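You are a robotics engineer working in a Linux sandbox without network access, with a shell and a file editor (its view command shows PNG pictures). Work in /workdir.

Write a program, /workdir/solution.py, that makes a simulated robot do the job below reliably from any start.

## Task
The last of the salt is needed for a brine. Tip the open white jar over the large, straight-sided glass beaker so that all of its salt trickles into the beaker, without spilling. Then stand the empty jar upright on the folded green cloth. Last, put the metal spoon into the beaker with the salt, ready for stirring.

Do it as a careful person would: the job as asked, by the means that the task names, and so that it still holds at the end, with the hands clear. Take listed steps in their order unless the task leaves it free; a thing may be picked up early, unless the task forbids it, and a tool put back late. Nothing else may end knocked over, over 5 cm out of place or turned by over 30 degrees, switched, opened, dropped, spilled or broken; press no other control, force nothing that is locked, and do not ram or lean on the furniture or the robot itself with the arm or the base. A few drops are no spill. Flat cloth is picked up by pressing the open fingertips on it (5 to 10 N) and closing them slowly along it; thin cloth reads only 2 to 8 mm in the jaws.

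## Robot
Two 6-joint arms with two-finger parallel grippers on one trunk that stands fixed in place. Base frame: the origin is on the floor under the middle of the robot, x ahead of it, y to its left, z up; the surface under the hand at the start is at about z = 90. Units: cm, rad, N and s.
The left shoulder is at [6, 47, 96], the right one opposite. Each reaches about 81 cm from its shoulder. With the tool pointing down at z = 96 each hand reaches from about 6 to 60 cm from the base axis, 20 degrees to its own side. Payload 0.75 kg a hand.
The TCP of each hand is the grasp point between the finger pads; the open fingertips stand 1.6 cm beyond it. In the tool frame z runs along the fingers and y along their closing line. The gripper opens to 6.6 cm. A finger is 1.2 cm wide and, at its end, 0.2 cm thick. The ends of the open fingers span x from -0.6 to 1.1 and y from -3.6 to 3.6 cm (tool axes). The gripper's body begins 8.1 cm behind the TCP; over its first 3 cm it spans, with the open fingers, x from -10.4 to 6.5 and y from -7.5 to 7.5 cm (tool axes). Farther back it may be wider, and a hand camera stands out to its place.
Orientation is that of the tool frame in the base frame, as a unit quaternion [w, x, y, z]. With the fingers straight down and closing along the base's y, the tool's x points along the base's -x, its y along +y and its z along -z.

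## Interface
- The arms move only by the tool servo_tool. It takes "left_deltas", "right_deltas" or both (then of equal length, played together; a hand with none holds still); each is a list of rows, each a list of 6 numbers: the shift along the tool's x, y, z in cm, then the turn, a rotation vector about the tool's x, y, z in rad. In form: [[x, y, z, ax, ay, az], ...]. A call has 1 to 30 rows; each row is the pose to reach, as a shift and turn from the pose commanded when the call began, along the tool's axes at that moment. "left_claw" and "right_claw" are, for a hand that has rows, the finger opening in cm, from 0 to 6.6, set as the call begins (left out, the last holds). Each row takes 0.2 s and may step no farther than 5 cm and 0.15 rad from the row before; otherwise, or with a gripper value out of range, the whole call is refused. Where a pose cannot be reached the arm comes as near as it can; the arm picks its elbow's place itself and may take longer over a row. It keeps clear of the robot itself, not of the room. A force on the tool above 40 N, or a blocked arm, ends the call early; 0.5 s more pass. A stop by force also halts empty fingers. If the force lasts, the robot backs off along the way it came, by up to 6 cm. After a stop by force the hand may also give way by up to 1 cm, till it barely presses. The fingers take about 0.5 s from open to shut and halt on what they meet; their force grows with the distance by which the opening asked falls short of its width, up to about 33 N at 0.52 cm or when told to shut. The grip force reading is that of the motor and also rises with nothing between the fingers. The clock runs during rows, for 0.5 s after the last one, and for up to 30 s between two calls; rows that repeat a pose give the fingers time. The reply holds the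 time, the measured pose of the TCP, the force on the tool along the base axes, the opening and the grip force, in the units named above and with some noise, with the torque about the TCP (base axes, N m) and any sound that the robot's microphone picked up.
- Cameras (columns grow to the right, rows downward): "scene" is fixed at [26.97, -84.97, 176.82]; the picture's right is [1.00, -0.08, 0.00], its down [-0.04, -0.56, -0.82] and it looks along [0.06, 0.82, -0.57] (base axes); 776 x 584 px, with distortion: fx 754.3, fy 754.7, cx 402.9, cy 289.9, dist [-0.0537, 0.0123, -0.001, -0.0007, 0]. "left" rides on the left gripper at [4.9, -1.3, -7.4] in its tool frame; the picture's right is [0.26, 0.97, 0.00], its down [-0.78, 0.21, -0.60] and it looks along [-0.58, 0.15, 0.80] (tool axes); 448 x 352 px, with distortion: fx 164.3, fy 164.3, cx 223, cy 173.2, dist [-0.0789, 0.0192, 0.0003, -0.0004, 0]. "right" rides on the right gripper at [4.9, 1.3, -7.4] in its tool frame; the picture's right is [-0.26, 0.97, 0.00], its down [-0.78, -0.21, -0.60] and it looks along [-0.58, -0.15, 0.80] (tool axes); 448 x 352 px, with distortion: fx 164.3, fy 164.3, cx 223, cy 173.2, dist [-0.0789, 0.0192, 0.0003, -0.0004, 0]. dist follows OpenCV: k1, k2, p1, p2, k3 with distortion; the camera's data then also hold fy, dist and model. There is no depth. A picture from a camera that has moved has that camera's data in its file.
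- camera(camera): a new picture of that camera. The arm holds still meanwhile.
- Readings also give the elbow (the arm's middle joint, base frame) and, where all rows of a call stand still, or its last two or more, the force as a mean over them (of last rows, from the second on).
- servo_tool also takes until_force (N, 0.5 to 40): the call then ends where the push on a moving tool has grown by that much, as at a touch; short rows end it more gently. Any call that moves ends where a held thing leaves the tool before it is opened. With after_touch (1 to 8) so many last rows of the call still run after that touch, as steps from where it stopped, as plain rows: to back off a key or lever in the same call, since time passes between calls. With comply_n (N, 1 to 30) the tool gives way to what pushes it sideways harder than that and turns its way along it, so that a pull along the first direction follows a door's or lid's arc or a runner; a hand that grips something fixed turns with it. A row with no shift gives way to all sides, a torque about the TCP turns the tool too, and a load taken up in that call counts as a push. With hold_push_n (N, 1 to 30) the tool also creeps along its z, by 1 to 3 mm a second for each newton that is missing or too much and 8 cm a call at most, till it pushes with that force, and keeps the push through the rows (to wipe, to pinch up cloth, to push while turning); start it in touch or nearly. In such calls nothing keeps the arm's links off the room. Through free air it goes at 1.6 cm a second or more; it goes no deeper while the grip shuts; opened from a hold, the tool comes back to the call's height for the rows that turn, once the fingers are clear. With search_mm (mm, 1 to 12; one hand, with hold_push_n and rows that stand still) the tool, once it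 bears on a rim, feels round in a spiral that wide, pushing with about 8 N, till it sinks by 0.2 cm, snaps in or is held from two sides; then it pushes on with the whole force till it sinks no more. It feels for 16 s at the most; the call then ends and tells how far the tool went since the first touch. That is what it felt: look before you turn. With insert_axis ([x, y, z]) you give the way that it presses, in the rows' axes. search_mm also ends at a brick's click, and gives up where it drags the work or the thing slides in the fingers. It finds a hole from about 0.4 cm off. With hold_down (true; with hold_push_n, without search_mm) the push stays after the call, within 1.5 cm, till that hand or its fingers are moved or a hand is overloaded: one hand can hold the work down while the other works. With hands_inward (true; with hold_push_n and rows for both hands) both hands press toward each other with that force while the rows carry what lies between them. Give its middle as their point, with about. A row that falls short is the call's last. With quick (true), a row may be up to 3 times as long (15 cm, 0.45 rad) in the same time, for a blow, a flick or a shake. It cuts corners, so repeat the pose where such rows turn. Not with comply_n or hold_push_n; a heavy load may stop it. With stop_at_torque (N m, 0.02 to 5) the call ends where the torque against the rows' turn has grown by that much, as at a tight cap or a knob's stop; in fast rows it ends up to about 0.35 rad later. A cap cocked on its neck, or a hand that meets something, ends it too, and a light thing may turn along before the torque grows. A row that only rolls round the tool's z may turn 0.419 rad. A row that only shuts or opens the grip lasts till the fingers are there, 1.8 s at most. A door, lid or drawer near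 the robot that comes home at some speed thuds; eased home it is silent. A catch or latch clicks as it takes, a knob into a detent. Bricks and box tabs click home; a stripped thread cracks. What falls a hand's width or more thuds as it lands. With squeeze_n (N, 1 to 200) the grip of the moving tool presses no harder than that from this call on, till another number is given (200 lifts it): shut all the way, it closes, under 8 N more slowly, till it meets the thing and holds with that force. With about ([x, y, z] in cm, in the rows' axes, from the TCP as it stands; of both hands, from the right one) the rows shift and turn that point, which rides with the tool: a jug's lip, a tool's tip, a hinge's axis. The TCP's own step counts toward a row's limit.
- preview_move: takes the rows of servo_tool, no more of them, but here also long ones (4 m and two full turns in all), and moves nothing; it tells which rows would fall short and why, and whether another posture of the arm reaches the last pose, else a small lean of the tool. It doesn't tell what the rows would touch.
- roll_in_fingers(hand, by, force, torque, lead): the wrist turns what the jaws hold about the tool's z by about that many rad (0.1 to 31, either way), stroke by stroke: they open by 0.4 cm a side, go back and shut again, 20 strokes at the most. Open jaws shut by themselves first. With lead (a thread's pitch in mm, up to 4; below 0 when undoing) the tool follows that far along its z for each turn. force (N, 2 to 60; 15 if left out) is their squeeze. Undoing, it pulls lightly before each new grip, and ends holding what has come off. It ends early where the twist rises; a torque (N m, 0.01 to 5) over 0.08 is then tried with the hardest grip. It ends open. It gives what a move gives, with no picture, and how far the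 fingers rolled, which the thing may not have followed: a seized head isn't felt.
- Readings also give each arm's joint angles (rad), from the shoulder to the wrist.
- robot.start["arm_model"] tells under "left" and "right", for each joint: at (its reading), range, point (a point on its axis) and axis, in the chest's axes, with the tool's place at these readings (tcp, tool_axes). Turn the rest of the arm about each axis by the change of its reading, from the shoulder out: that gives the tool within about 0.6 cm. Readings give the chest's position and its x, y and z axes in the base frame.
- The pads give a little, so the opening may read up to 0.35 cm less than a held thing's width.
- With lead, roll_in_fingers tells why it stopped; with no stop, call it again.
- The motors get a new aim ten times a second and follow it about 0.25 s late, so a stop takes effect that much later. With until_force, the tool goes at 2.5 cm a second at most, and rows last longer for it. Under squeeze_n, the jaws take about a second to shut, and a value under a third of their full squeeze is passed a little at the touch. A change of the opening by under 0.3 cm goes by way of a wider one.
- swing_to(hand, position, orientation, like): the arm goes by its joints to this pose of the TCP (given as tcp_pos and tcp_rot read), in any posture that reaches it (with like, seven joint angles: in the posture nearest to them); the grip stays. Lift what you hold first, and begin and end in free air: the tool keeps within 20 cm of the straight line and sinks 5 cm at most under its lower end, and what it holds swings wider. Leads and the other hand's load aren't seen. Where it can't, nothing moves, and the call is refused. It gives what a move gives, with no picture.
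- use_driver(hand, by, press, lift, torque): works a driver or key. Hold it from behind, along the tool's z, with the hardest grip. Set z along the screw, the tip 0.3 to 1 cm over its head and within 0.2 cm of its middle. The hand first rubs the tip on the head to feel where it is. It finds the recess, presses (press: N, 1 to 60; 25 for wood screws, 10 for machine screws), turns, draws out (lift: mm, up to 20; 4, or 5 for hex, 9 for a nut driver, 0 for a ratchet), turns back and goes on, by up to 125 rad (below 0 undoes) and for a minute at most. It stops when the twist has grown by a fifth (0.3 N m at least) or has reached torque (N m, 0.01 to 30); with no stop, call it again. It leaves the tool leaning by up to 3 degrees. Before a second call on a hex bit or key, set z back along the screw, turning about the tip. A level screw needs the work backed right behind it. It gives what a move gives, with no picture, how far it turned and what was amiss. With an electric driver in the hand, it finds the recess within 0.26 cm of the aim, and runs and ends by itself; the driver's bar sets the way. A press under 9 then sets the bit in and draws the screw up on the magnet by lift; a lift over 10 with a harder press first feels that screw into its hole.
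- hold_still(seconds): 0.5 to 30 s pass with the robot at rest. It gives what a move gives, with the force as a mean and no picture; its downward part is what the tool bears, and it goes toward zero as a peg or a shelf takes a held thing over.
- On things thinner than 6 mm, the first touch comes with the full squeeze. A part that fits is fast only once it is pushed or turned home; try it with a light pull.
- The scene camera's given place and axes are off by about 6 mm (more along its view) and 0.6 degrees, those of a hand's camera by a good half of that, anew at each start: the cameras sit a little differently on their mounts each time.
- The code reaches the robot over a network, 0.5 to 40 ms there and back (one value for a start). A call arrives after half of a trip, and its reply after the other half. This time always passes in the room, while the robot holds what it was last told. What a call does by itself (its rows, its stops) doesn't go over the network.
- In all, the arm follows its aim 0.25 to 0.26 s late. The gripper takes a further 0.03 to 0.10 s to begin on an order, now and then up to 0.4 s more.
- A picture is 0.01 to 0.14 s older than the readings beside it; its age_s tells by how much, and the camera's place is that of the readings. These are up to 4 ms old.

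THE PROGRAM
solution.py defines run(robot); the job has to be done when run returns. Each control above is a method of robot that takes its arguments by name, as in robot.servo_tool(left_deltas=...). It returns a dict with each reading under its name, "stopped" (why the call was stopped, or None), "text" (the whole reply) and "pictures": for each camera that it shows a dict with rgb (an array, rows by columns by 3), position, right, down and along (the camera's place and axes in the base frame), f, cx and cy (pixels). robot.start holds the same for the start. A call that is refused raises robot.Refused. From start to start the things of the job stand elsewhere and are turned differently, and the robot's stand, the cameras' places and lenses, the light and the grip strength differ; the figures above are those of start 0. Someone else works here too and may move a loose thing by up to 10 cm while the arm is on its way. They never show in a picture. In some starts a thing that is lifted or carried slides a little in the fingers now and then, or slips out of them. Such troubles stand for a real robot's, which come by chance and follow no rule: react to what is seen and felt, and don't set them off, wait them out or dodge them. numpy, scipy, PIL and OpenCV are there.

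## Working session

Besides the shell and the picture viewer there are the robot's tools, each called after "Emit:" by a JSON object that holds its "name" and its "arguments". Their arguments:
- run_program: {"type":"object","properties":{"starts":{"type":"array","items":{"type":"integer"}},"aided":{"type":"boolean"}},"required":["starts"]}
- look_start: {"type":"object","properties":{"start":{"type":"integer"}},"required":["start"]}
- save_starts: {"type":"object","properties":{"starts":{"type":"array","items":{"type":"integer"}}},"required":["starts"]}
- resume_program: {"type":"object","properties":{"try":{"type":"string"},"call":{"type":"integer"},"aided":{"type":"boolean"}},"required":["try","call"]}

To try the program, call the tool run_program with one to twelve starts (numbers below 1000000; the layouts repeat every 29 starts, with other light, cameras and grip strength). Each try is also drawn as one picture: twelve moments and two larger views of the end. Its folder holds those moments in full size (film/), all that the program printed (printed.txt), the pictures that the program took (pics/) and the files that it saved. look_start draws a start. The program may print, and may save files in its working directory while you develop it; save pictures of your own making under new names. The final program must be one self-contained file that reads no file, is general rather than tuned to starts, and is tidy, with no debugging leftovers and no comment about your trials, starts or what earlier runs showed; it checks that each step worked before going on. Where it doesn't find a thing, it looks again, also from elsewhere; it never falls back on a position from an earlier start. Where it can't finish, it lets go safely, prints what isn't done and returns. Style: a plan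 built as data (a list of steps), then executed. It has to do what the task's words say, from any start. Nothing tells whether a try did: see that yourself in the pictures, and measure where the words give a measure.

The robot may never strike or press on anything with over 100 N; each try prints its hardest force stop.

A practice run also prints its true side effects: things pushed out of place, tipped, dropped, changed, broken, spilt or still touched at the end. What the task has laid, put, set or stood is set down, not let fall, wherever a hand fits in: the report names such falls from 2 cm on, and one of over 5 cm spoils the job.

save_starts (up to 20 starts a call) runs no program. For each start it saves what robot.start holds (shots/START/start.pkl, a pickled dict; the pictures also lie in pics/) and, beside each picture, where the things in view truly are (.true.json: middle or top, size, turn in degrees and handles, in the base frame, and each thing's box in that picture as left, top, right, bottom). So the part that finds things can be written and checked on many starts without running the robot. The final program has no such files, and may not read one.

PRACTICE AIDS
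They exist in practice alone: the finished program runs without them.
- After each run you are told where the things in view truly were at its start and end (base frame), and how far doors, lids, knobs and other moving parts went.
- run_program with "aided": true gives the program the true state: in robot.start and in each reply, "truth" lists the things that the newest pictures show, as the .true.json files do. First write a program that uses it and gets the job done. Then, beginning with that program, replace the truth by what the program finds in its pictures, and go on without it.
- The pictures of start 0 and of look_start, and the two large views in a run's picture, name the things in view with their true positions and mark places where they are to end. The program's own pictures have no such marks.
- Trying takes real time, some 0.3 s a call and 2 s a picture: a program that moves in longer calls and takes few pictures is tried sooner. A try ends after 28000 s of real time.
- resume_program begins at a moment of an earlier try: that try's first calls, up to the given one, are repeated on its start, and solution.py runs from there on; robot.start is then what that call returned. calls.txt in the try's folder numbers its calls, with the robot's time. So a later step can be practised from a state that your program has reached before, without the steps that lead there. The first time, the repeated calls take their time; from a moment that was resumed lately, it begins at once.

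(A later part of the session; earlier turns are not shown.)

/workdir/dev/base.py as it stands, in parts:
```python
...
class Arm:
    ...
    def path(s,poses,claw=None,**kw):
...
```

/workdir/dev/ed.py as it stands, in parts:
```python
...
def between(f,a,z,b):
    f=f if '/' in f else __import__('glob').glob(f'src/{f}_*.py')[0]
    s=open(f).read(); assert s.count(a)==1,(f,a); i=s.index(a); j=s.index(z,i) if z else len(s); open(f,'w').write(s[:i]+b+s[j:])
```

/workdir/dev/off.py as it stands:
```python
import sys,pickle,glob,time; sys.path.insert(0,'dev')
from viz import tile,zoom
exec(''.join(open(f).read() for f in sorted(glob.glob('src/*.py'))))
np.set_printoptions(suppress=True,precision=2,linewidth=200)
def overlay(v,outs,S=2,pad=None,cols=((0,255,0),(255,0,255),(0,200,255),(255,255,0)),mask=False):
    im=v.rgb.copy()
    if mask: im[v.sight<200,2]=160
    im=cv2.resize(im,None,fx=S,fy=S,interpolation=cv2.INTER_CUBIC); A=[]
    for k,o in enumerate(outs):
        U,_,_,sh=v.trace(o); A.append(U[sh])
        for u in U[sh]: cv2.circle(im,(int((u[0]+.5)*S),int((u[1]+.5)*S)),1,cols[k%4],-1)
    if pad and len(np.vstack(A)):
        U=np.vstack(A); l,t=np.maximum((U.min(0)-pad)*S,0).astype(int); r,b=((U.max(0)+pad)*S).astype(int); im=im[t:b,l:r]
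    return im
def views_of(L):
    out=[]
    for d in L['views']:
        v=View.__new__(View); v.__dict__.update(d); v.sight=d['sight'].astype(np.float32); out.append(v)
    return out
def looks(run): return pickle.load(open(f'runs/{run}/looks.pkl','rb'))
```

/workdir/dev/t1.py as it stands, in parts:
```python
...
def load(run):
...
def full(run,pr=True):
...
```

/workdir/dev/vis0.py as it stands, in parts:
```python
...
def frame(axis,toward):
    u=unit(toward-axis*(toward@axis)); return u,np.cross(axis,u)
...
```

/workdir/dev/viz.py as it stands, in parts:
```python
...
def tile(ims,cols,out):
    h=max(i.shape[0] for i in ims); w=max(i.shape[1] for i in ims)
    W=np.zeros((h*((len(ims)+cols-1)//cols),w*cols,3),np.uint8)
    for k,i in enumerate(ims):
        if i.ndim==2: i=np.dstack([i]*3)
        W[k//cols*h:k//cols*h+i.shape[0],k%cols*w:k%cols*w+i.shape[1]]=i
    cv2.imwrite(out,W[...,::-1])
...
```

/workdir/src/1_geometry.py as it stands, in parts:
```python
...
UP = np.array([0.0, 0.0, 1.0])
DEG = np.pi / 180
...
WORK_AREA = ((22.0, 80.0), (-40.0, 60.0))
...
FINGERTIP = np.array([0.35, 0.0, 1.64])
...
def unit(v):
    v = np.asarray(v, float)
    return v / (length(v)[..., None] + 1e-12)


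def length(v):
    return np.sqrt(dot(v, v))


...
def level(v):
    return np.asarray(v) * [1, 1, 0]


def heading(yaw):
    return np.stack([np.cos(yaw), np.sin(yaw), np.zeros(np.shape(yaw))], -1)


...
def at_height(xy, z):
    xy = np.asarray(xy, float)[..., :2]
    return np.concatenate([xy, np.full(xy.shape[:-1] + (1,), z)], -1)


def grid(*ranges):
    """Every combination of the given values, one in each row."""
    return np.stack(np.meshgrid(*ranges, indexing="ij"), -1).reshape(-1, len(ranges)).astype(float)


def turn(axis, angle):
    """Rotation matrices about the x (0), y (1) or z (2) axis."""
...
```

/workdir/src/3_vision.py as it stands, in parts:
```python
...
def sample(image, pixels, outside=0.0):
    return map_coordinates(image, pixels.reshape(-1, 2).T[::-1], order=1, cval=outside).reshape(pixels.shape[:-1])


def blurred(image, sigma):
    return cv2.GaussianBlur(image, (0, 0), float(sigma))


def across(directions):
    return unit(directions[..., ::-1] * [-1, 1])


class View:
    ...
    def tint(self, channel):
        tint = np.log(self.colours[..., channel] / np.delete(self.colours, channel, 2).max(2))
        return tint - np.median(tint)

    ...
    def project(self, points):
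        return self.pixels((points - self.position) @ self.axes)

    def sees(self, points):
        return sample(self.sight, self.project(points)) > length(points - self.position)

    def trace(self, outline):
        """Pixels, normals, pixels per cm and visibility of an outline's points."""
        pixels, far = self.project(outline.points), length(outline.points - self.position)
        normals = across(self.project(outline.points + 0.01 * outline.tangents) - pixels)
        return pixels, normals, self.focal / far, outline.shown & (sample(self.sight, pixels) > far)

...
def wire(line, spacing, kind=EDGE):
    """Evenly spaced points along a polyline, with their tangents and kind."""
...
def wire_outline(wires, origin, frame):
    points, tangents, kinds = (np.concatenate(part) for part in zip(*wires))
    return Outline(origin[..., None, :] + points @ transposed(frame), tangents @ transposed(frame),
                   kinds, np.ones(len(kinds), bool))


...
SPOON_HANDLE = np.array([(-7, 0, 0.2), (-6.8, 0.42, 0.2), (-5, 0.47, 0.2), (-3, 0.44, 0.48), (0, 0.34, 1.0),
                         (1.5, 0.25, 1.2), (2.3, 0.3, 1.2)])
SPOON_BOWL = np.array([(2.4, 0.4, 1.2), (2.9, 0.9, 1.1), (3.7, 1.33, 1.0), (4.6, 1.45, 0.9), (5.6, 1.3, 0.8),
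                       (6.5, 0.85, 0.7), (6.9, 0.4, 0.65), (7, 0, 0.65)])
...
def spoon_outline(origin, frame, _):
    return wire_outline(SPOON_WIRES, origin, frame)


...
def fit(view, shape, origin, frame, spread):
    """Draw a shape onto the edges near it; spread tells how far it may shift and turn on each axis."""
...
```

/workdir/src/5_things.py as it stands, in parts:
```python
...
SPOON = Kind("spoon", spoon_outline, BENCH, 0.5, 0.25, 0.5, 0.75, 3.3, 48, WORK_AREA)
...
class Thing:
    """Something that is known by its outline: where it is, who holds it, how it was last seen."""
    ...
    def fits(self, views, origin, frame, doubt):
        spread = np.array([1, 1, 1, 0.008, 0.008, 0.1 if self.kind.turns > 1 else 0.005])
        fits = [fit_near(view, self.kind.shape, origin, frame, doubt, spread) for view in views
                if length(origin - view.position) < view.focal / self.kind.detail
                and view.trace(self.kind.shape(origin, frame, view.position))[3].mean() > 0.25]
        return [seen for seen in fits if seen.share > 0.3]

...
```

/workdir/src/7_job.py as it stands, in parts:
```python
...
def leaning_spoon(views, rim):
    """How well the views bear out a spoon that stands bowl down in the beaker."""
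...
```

View /workdir/pics/v.png

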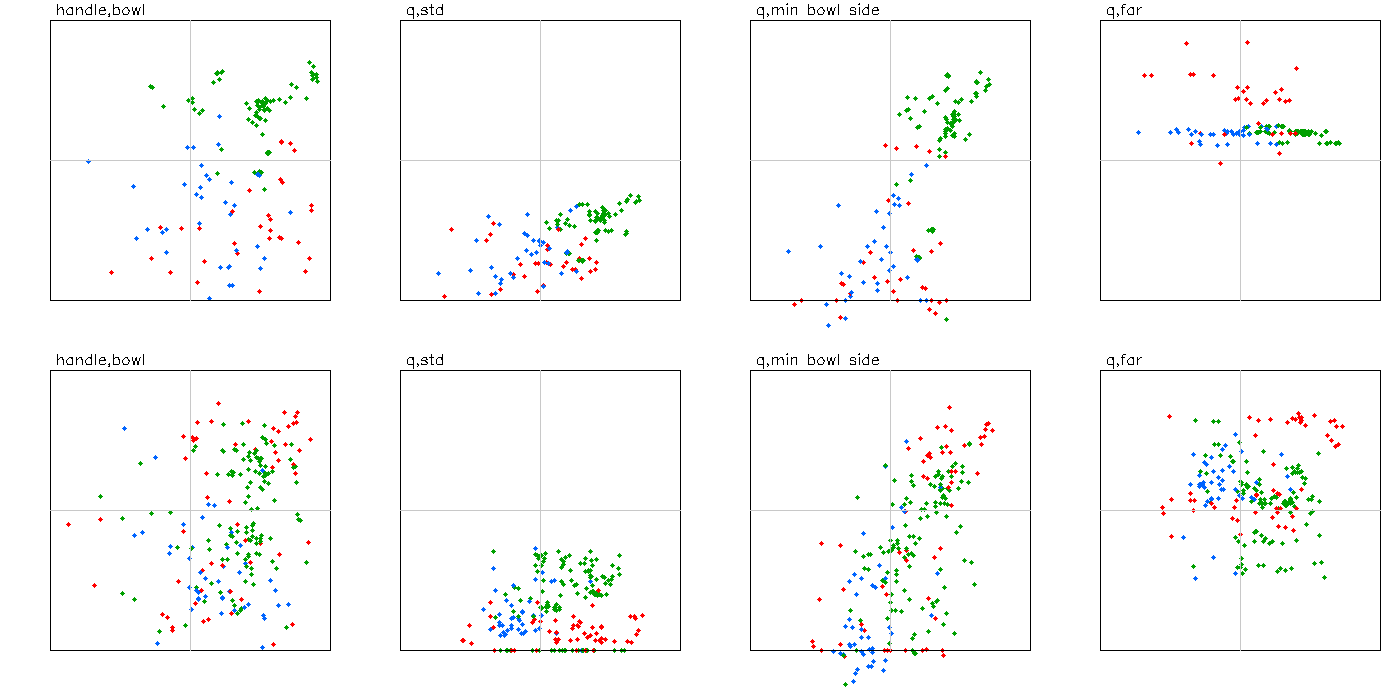

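```bash
cd /workdir; grep -B2 'jaws 1.6\|grip left \[' runs/011_start8/out.txt | grep -v 'look\|rival\|^>\|^--' | sed 's/  */ /g'; python3 - <<'E'
import pickle
log=pickle.load(open('runs/011_start8/log.pkl','rb'))
for k,(n,a,r) in enumerate(log):
    if a.get('left_claw')==1.6:
        for j in range(k-2,k+3): r=log[j][2]; print(j,r['left_tcp_pos'],r['left_ft_force'],r['left_width'],r['left_finger_force'],r['stopped'],[(t['centre'],t['yaw']) for t in r.get('truth') or [] if 'spoon' in t['name']])
        print([j for j in range(k-9,k) if log[j][0]=='camera'])
E
```

```text
 grip left [-5.2 0. 0.42] [ 0.64 0.11 -0.76] [ 0.77 -0.09 0.64] 0.1s
 l 135.4 [39.7 2.5 92.5] err [ 0.04 0.05 -0.13] q [-0.78 0.43 1.59 -0.7 0.65 -1.8 ]
 l 137.6 [39.9 2.3 91.7] err [ 0.26 -0.08 0.86] q [-0.78 0.45 1.61 -0.76 0.61 -1.74]
 jaws 1.6 2.25 0.0
 grip left [-5.2 0. 0.48] [ 0.77 0.09 -0.64] [ 0.64 -0.11 0.76] 0.1s
 l 157.6 [40.7 2.7 92.5] err [ 0.08 -0.01 0.02] q [-0.7 0.47 1.62 -1.09 0.72 -1.36]
 l 159.7 [41.1 2.7 92.4] err [ 0.48 -0. 1.79] q [-0.69 0.47 1.63 -1.14 0.7 -1.33]
 jaws 1.6 1.62 0.1
 grip left [-5.2 0. 0.48] [ 0.77 0.09 -0.64] [ 0.64 -0.11 0.76] 0.1s
 l 178.2 [40.8 2.6 92.6] err [ 0.03 -0.02 0.13] q [-0.69 0.48 1.6 -1.09 0.74 -1.35]
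 l 180.4 [41.4 2.6 92.5] err [ 0.55 -0.06 1.88] q [-0.69 0.49 1.61 -1.13 0.72 -1.33]
 jaws 1.6 1.59 0.1
 grip left [-5.2 0. 0.48] [ 0.77 0.09 -0.64] [ 0.64 -0.11 0.76] 0.1s
 l 197.4 [40.9 2.6 92.6] err [ 0.03 -0.06 0.1 ] q [-0.69 0.48 1.59 -1.08 0.75 -1.36]
 l 199.6 [41.4 2.5 92.5] err [ 0.52 -0.08 1.85] q [-0.69 0.49 1.6 -1.13 0.72 -1.32]
 jaws 1.6 1.61 0.1
85 [39.05, 2.61, 91.45] [-5.7, 4.7, -4.1] 2.99 0.0 None [([39.7, -3.5, 90.7], -94.0)]
86 [39.21, 2.46, 90.66] [-0.6, 4.1, 13.2] 3.04 0.3 None [([39.7, -3.5, 90.7], -94.0)]
87 [39.24, 2.42, 90.59] [1.7, -1.6, 0.7] 2.25 0.0 stopped in row 1 (left hand): the force on the tool passed its limit at 40 N (the readings are from after the stop); the commanded pose is now the measured one [([39.7, -3.5, 90.7], -94.0)]
88 [39.22, 2.4, 90.63] [4.7, -2.7, 0.5] 0.0 24.1 None [([40.0, -3.5, 90.7], -96.0)]
89 [39.31, 2.47, 90.66] [-1.0, 0.9, -1.2] 2.96 0.0 None [([40.3, -3.6, 90.7], -98.0)]
[80, 81, 82]
104 [39.69, 2.72, 91.18] [4.4, -4.6, -1.2] 2.99 0.0 None [([40.3, -3.6, 90.7], -98.0)]
105 [40.08, 2.7, 91.17] [3.1, 1.3, 24.7] 2.99 0.0 None [([40.3, -3.6, 90.7], -98.0)]
106 [40.07, 2.7, 91.17] [-3.3, 5.4, 22.1] 1.62 0.1 None [([40.3, -3.6, 90.7], -98.0)]
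107 [40.04, 2.7, 91.17] [-8.8, 9.4, 19.8] 0.02 26.0 None [([40.3, -3.6, 90.7], -98.0)]
108 [40.05, 2.7, 91.16] [-1.8, 5.9, 21.9] 2.99 0.0 None [([40.3, -3.6, 90.7], -98.0)]
[99, 100, 101]
121 [39.81, 2.65, 91.3] [-2.1, 1.1, -1.5] 2.99 0.1 None [([40.3, -3.6, 90.7], -98.0)]
122 [40.28, 2.55, 91.23] [3.0, 1.6, 23.9] 2.99 0.1 None [([40.3, -3.6, 90.7], -98.0)]
123 [40.29, 2.55, 91.24] [-4.3, 6.2, 21.4] 1.59 0.1 None [([40.3, -3.6, 90.7], -98.0)]
124 [40.28, 2.55, 91.24] [-5.9, 5.8, 20.8] 0.03 25.9 None [([40.3, -3.6, 90.7], -98.0)]
125 [40.28, 2.55, 91.24] [-5.6, 5.2, 21.3] 2.99 0.0 None [([40.3, -3.6, 90.7], -98.0)]
[117, 118, 119]
137 [39.94, 2.64, 91.27] [-8.9, 7.0, -2.4] 2.99 0.1 None [([40.3, -3.6, 90.7], -98.0)]
138 [40.4, 2.56, 91.22] [3.0, -1.1, 22.0] 2.99 0.1 None [([40.3, -3.6, 90.7], -98.0)]
139 [40.4, 2.57, 91.22] [5.3, -0.5, 23.3] 1.61 0.1 None [([40.3, -3.6, 90.7], -98.0)]
140 [40.4, 2.56, 91.21] [4.7, -1.3, 21.4] 0.02 26.5 None [([40.3, -3.6, 90.7], -98.0)]
141 [40.37, 2.57, 91.27] [0.3, 2.6, 21.8] 3.01 0.1 None [([40.3, -3.6, 90.7], -98.0)]
[130, 134, 135, 136]
```

```bash
cd /workdir; cat > dev/t.py <<'E'
import sys; exec(open('dev/off.py').read())
ims=[]
for run in ('011_start0','011_start4'):
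    for L in looks(run):
        o,f,h,it=L['things']['spoon']
        if h:
            v=[v for v in views_of(L) if v.camera==h][0]; T=L['truth']['sample spoon']
            print(run,L['k'],'tip in spoon',(FINGERTIP-it[0])@it[1],'true',T['centre'],T['handles'],T['tilt'],'mine',o+.7*f[:,2],f[:,0])
            ims.append(overlay(v,[spoon_outline(o,f,0)],2)[:440,250:650])
tile(ims,4,'pics/v.png')
# cloth bias and the leaning check without a spoon
def cloth(views,z,pw):
    xs, ys = (np.arange(low - 8, high + 8, 0.5) for low, high in WORK_AREA)
    points = at_height(grid(xs, ys), z)
    shown = np.array([view.sees(points) * np.maximum(unit(view.position - points)[:, 2]-.25,0)**pw*(unit(view.position - points)[:, 2]>.25) for view in views])
    green = np.array([sample(view.tint(1), view.project(points)) > 0.2 for view in views])
    votes = (shown * (2.0 * green - 1)).sum(0) / np.maximum(shown.sum(0), 1e-6)
    disc = cv2.getStructuringElement(cv2.MORPH_ELLIPSE, (37, 37))
    cover = cv2.filter2D(votes.reshape(len(xs), -1), -1, disc / disc.sum(), borderType=cv2.BORDER_CONSTANT).ravel()
    return points[cover > cover.max() - 0.05].mean(0) if cover.max()>.4 else np.full(3,np.nan)
for run in ('008_start19','009_start2','010_start10','011_start0','011_start4','011_start8'):
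    E=[];ls=[]
    for L in looks(run)[1:20:2]:
        vs=views_of(L); ls.append(leaning_spoon(vs,L['things']['beaker'][0]))
        for v in vs: v.sight[(v.sight==0)&(cv2.dilate(v.tint(1),np.ones((5,5)))>.25)]=255
        bias=L['things']['beaker'][0]-L['truth']['large beaker']['centre']
        E.append([(cloth(vs,z,p)-L['truth']['folded cleaning cloth']['centre']-bias)[:2] for z,p in((91.4,0),(91.4,2),(90.8,2),(90.4,2))])
    print(run,np.nanmean(E,0).round(1).tolist(),np.nanmax(length(np.array(E)),0),np.array(ls))
E
python3 dev/t.py
```

```text
011_start0 149 tip in spoon [-4.47 -0.16  1.34] true [32.1, -2.4, 95.5] [[30.2, -2.6, 95.5]] 0 mine [31.56 -2.26 94.48] [1.   0.05 0.08]
011_start0 154 tip in spoon [-4.72 -0.36  1.27] true [52.7, 7.7, 109.4] [[52.9, 8.0, 111.4]] 82 mine [ 53.51   8.46 109.87] [-0.13 -0.18 -0.98]
011_start4 129 tip in spoon [-4.25  0.04  1.14] true [37.4, -6.4, 95.7] [[35.5, -6.9, 95.7]] 6 mine [37.16 -5.75 95.22] [0.96 0.25 0.09]
011_start4 134 tip in spoon [-4.31 -0.07  1.08] true [36.9, 4.2, 111.0] [[37.1, 4.3, 112.9]] 84 mine [ 36.73   4.96 110.67] [-0.14 -0.13 -0.98]
008_start19 [[-0.7, -1.3], [-0.6, -1.1], [-0.4, -0.3], [-0.3, 0.3]] [1.93 1.45 0.64 0.63] [0.42 0.3  0.49 0.55 0.47 0.46 0.48 0.41 0.42]
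009_start2 [[-0.2, -1.7], [-0.1, -1.3], [0.0, -0.7], [0.2, -0.2]] [2.32 1.71 0.98 0.56] [0.57 0.61 0.06 0.39 0.41 0.41 0.33 0.37]
010_start10 [[-0.7, -1.2], [-0.7, -1.0], [-0.0, 0.1], [0.4, 0.8]] [1.97 1.76 0.36 1.11] [0.37 0.37 0.   0.53 0.51 0.39 0.   0.33 0.   0.52]
011_start0 [[-0.1, -1.1], [-0.1, -1.1], [-0.0, -0.0], [-0.1, 0.6]] [1.51 1.16 0.34 0.97] [0.35 0.14 0.   0.57 0.36 0.48 0.37 0.33 0.36 0.33]
011_start4 [[-0.5, -1.4], [-0.2, -1.2], [-0.0, -0.4], [0.2, 0.2]] [2.07 1.9  0.82 0.33] [0.34 0.51 0.42 0.41 0.42 0.09 0.34 0.31 0.35 0.31]
011_start8 [[-0.6, -1.5], [-0.6, -1.2], [0.1, -0.4], [0.6, 0.1]] [1.97 1.97 0.81 0.88] [0.52 0.27 0.66 0.36 0.3  0.35 0.37 0.36 0.36 0.36]
```

View /workdir/pics/v.png

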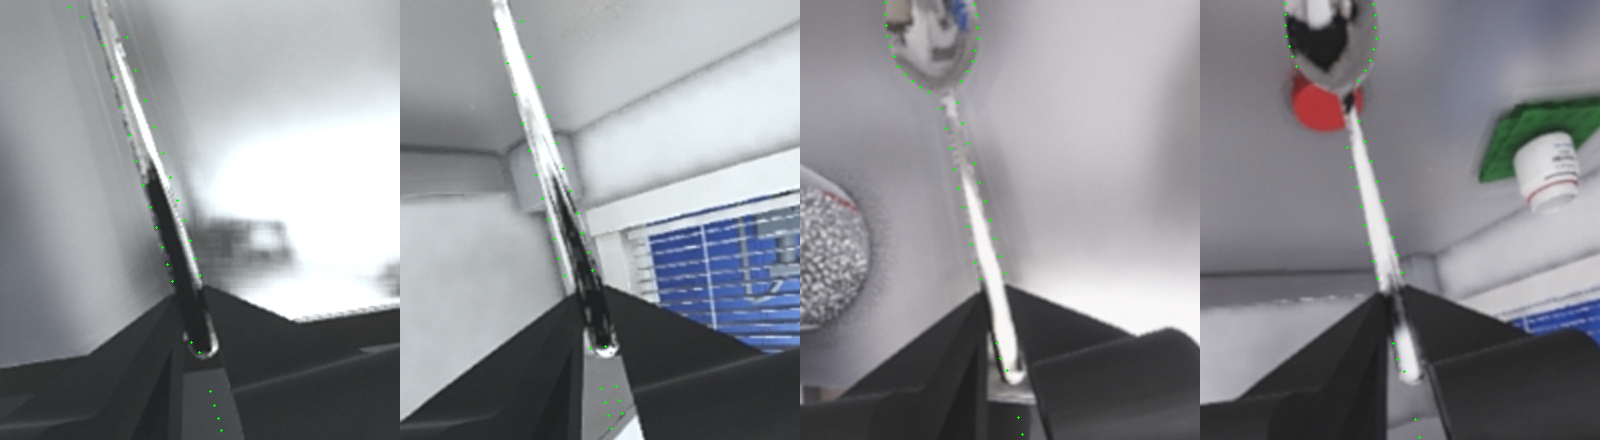

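```bash
cd /workdir; cat > dev/t.py <<'E'
import sys; exec(open('dev/off.py').read())
ims=[]; E=np.vstack([SPOON_HANDLE,SPOON_BOWL])
for run,ks in (('010_start10',(153,169)),('011_start0',(139,)),('011_start4',(102,103,104,105,106,107,108,109,110,111,112))):
    for L in looks(run):
        if L['k'] in ks and L['things']['spoon'][0] is not None:
            o,f,h,it=L['things']['spoon']; v=min(views_of(L),key=lambda v:length(v.position-o))
            if length(v.position-o)>20: continue
            s=Thing(SPOON).fits([v],o,f,.5)[0]; f=s.frame; o=v.position+(s.origin-v.position)*(v.position[2]-90)/(v.position[2]-s.origin[2]); print(s.origin[2],s.quality)
            g=grid(np.arange(-2,2,.025),np.arange(-8,8,.025)); P=np.c_[g[:,1],g[:,0],np.interp(g[:,1],E[:,0],E[:,2])]
            U=v.project(o+P@f.T).reshape(160,640,2).astype(np.float32); im=cv2.remap(v.rgb,U[...,0],U[...,1],cv2.INTER_CUBIC)
            for p in spoon_outline(np.zeros(3),np.eye(3),0).points: cv2.circle(im,(int(p[0]*40+320),int(p[1]*40+80)),1,(0,255,0),-1)
            ims.append(im)
tile(ims[:4],2,'pics/a.png'); ims=[]
for run in ('011_start0','011_start4'):
    L=looks(run)[-1]
    for v in views_of(L):
        u=v.project(L['things']['beaker'][0]-4*UP); r=int(10*v.focal/length(v.position-L['things']['beaker'][0]))
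        ims.append(cv2.resize(cv2.getRectSubPix(v.rgb,(2*r*2//3,2*r),tuple(u)),(213,320),interpolation=cv2.INTER_CUBIC))
tile(ims,6,'pics/b.png'); a,b=cv2.imread('pics/a.png'),cv2.imread('pics/b.png'); cv2.imwrite('pics/v.png',np.vstack([a[:,:b.shape[1]],b]))
E
python3 dev/t.py
```

```text
89.88099036865381 0.3302216643659696
89.62404552714534 0.5094737491002184
89.19347555032326 0.798635498604412
90.53598127581347 0.5103000248777001
```

View /workdir/pics/v.png

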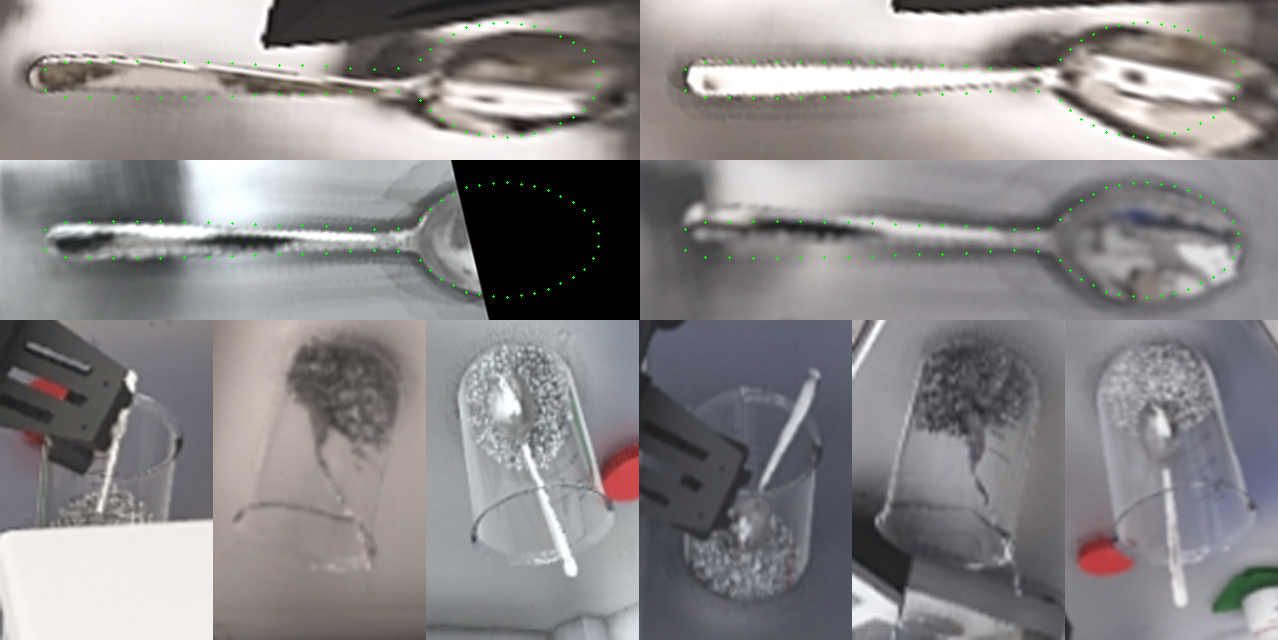

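```bash
cd /workdir; cat > dev/t.py <<'E'
import sys; exec(open('dev/off.py').read())
H=np.array([(-7,0,.25),(-6.75,.38,.25),(-5.5,.42,.25),(-3,.36,.55),(0,.25,1.1),(1.3,.19,1.25),(2.1,.2,1.2)])
B=np.array([(2.3,.35,1.2),(2.8,.85,1.15),(3.6,1.3,1.1),(4.6,1.45,1.1),(5.6,1.3,1.1),(6.4,.9,1.1),(6.85,.45,1.1),(7,0,1.1)])
def wires(H,B): return [wire(np.multiply(l,[1,s,1]),d) for s in(1,-1) for l,d in((H,.3),(B,.25))]
S=[]
for run in ('008_start19','009_start2','010_start10','011_start0','011_start4','011_start8'):
    seen=[]
    for L in looks(run):
        T=L['truth']['sample spoon']
        if T['centre'][2]>91: continue
        o=at_height(T['centre'],90)+level(L['things']['beaker'][0]-L['truth']['large beaker']['centre']); f=turn(2,T['yaw']*DEG)
        for v in views_of(L):
            if length(v.position-o)<32 and v.trace(spoon_outline(o,f,0))[3].mean()>.6 and all(length(v.position-p)>2 for p in seen):
                seen.append(v.position); S.append([v,o,f,blurred(v.grain,.6)])
print(len(S))
def sc(s,W,o,f):
    p,n,_,sh=s[0].trace(wire_outline(W,o,f)); g=s[3]
    return ((sample(g[...,0],p)*(n[...,0]**2-n[...,1]**2)+sample(g[...,1],p)*2*n[...,0]*n[...,1]+np.minimum(np.abs(sample(s[0].grey,p+n)-sample(s[0].grey,p-n))/.15,1.5))*sh).sum(-1)/sh.sum(-1)
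for it in range(5):
    W=wires(H,B)
    for s in S:
        g=grid(*[np.linspace(-1,1,11)*(.5 if it==0 else .12)]*2,np.linspace(-1,1,5)*(.03 if it==0 else .01)); o=s[1]+level(g); f=turn(2,g[:,2])@s[2]; k=sc(s,W,o,f).argmax(); s[1],s[2]=o[k],f[k]
    tot=lambda:(lambda W:np.mean([sc(s,W,s[1],s[2]) for s in S]))(wires(H,B)); best=tot()
    for A in(H,B):
        for i in range(len(A)):
            for j,d in((1,.03),(1,-.03),(2,.06),(2,-.06)):
                if j==1 and A[i,1]==0: continue
                A[i,j]+=d; t=tot()
                if t>best: best=t
                else: A[i,j]-=d
    print(it,best)
print(H.T,B.T,sep='\n')
E
python3 dev/t.py
```

```text
19
0 1.7840543464926624
1 1.816848961659321
2 1.831414210918232
3 1.8383191520822237
4 1.8439100717351788
[[-7.   -6.75 -5.5  -3.    0.    1.3   2.1 ]
 [ 0.    0.35  0.36  0.24  0.22  0.19  0.23]
 [ 0.31  0.31  0.19  0.43  1.16  1.37  1.38]]
[[2.3  2.8  3.6  4.6  5.6  6.4  6.85 7.  ]
 [0.38 0.88 1.3  1.48 1.27 0.9  0.48 0.  ]
 [1.38 1.27 1.16 0.98 1.04 1.04 1.1  1.1 ]]
```

```bash
cd /workdir; python3 - <<'E'
import sys; sys.path.insert(0,'dev'); from ed import *
between('3',"SPOON_HANDLE = np.array","SPOON_WIRES =",'''SPOON_HANDLE = np.array([(-7, 0, 0.25), (-6.75, 0.37, 0.25), (-5.5, 0.4, 0.22), (-3, 0.33, 0.48), (0, 0.23, 1.15),
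                         (1.3, 0.19, 1.35), (2.1, 0.22, 1.35)])
SPOON_BOWL = np.array([(2.3, 0.37, 1.35), (2.8, 0.87, 1.25), (3.6, 1.3, 1.15), (4.6, 1.47, 1.05), (5.6, 1.28, 1),
                       (6.4, 0.9, 1), (6.85, 0.47, 1), (7, 0, 1)])
''')
E
cat > dev/t.py <<'E'
import sys; exec(open('dev/off.py').read())
def leaning(views, rim):
    yaw, foot_x, foot_y = grid(np.arange(0, 360, 3) * DEG, *[np.arange(-2.4, 2.5, 0.3)] * 2).T
    line = np.linspace(rim + np.stack([foot_x, foot_y, 0 * yaw - 5], 1), rim + 3.7 * heading(yaw), 9, axis=1)
    line = np.concatenate([line,2*line[:,-1:]-line[:,-3:-1]],1)
    out=[]
    for view in views:
        pixels = view.project(line)
        off = 0.65 * view.focal / length(rim - view.position) * across(pixels[:, 8:9] - pixels[:, :1])
        left, middle, right = (sample(view.grey, pixels + k * off) for k in (-1, 0, 1))
        ridge = np.abs(middle - (left + right) / 2) - np.abs(left - right) / 2
        out.append((np.clip(ridge / 0.25, 0, 1) * view.sees(line)).mean(1).max())
    return np.array(out)
for run in ('008_start19','009_start2','010_start10','011_start0','011_start4','011_start8'):
    Ls=looks(run); r=np.array([leaning(views_of(L),L['things']['beaker'][0]) for L in Ls if len(L['views'])==3])
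    print(run,r[:-1].max(0),np.median(r,0),r[-1])
    for L in Ls:
        o,f,h,it=L['things']['spoon']
        if h:
            v=[v for v in views_of(L) if v.camera==h][0]; tcp,axes=L['poses'][h]; o=v.position+(o-v.position)*.92
            s=fit(v,spoon_outline,o,f,np.repeat([.3,.04],3)); print('   ',(tcp+axes@FINGERTIP-s.origin)@s.frame,s.origin+.7*s.frame[:,2]-L['truth']['sample spoon']['centre'],s.quality)
E
python3 dev/t.py
```

```text
008_start19 [0.9  1.   0.45] [0.49 0.43 0.26] [0.55 0.   0.19]
009_start2 [0.98 0.74 0.26] [0.88 0.11 0.25] [1.   0.   0.17]
010_start10 [0.   0.77 0.44] [0.   0.07 0.3 ] [0.   0.17 0.23]
011_start0 [0.68 0.66 0.41] [0.45 0.   0.25] [0.73 0.34 1.  ]
    [-4.41 -0.21  1.24] [-0.6   0.14 -0.75] 0.7761240256939395
    [-5.03 -0.09  0.76] [0.34 0.22 0.32] 0.8835024662210507
011_start4 [0.99 0.65 0.68] [0.42 0.29 0.19] [1.   0.62 1.  ]
    [-4.01  0.08  0.58] [-0.49  0.47  0.03] 0.5091570297431096
    [-4.08  0.05  0.31] [-0.61  0.5  -0.02] 0.8442081664998203
011_start8 [0.3  0.8  0.24] [0.27 0.38 0.22] [0.27 0.44 0.22]
```

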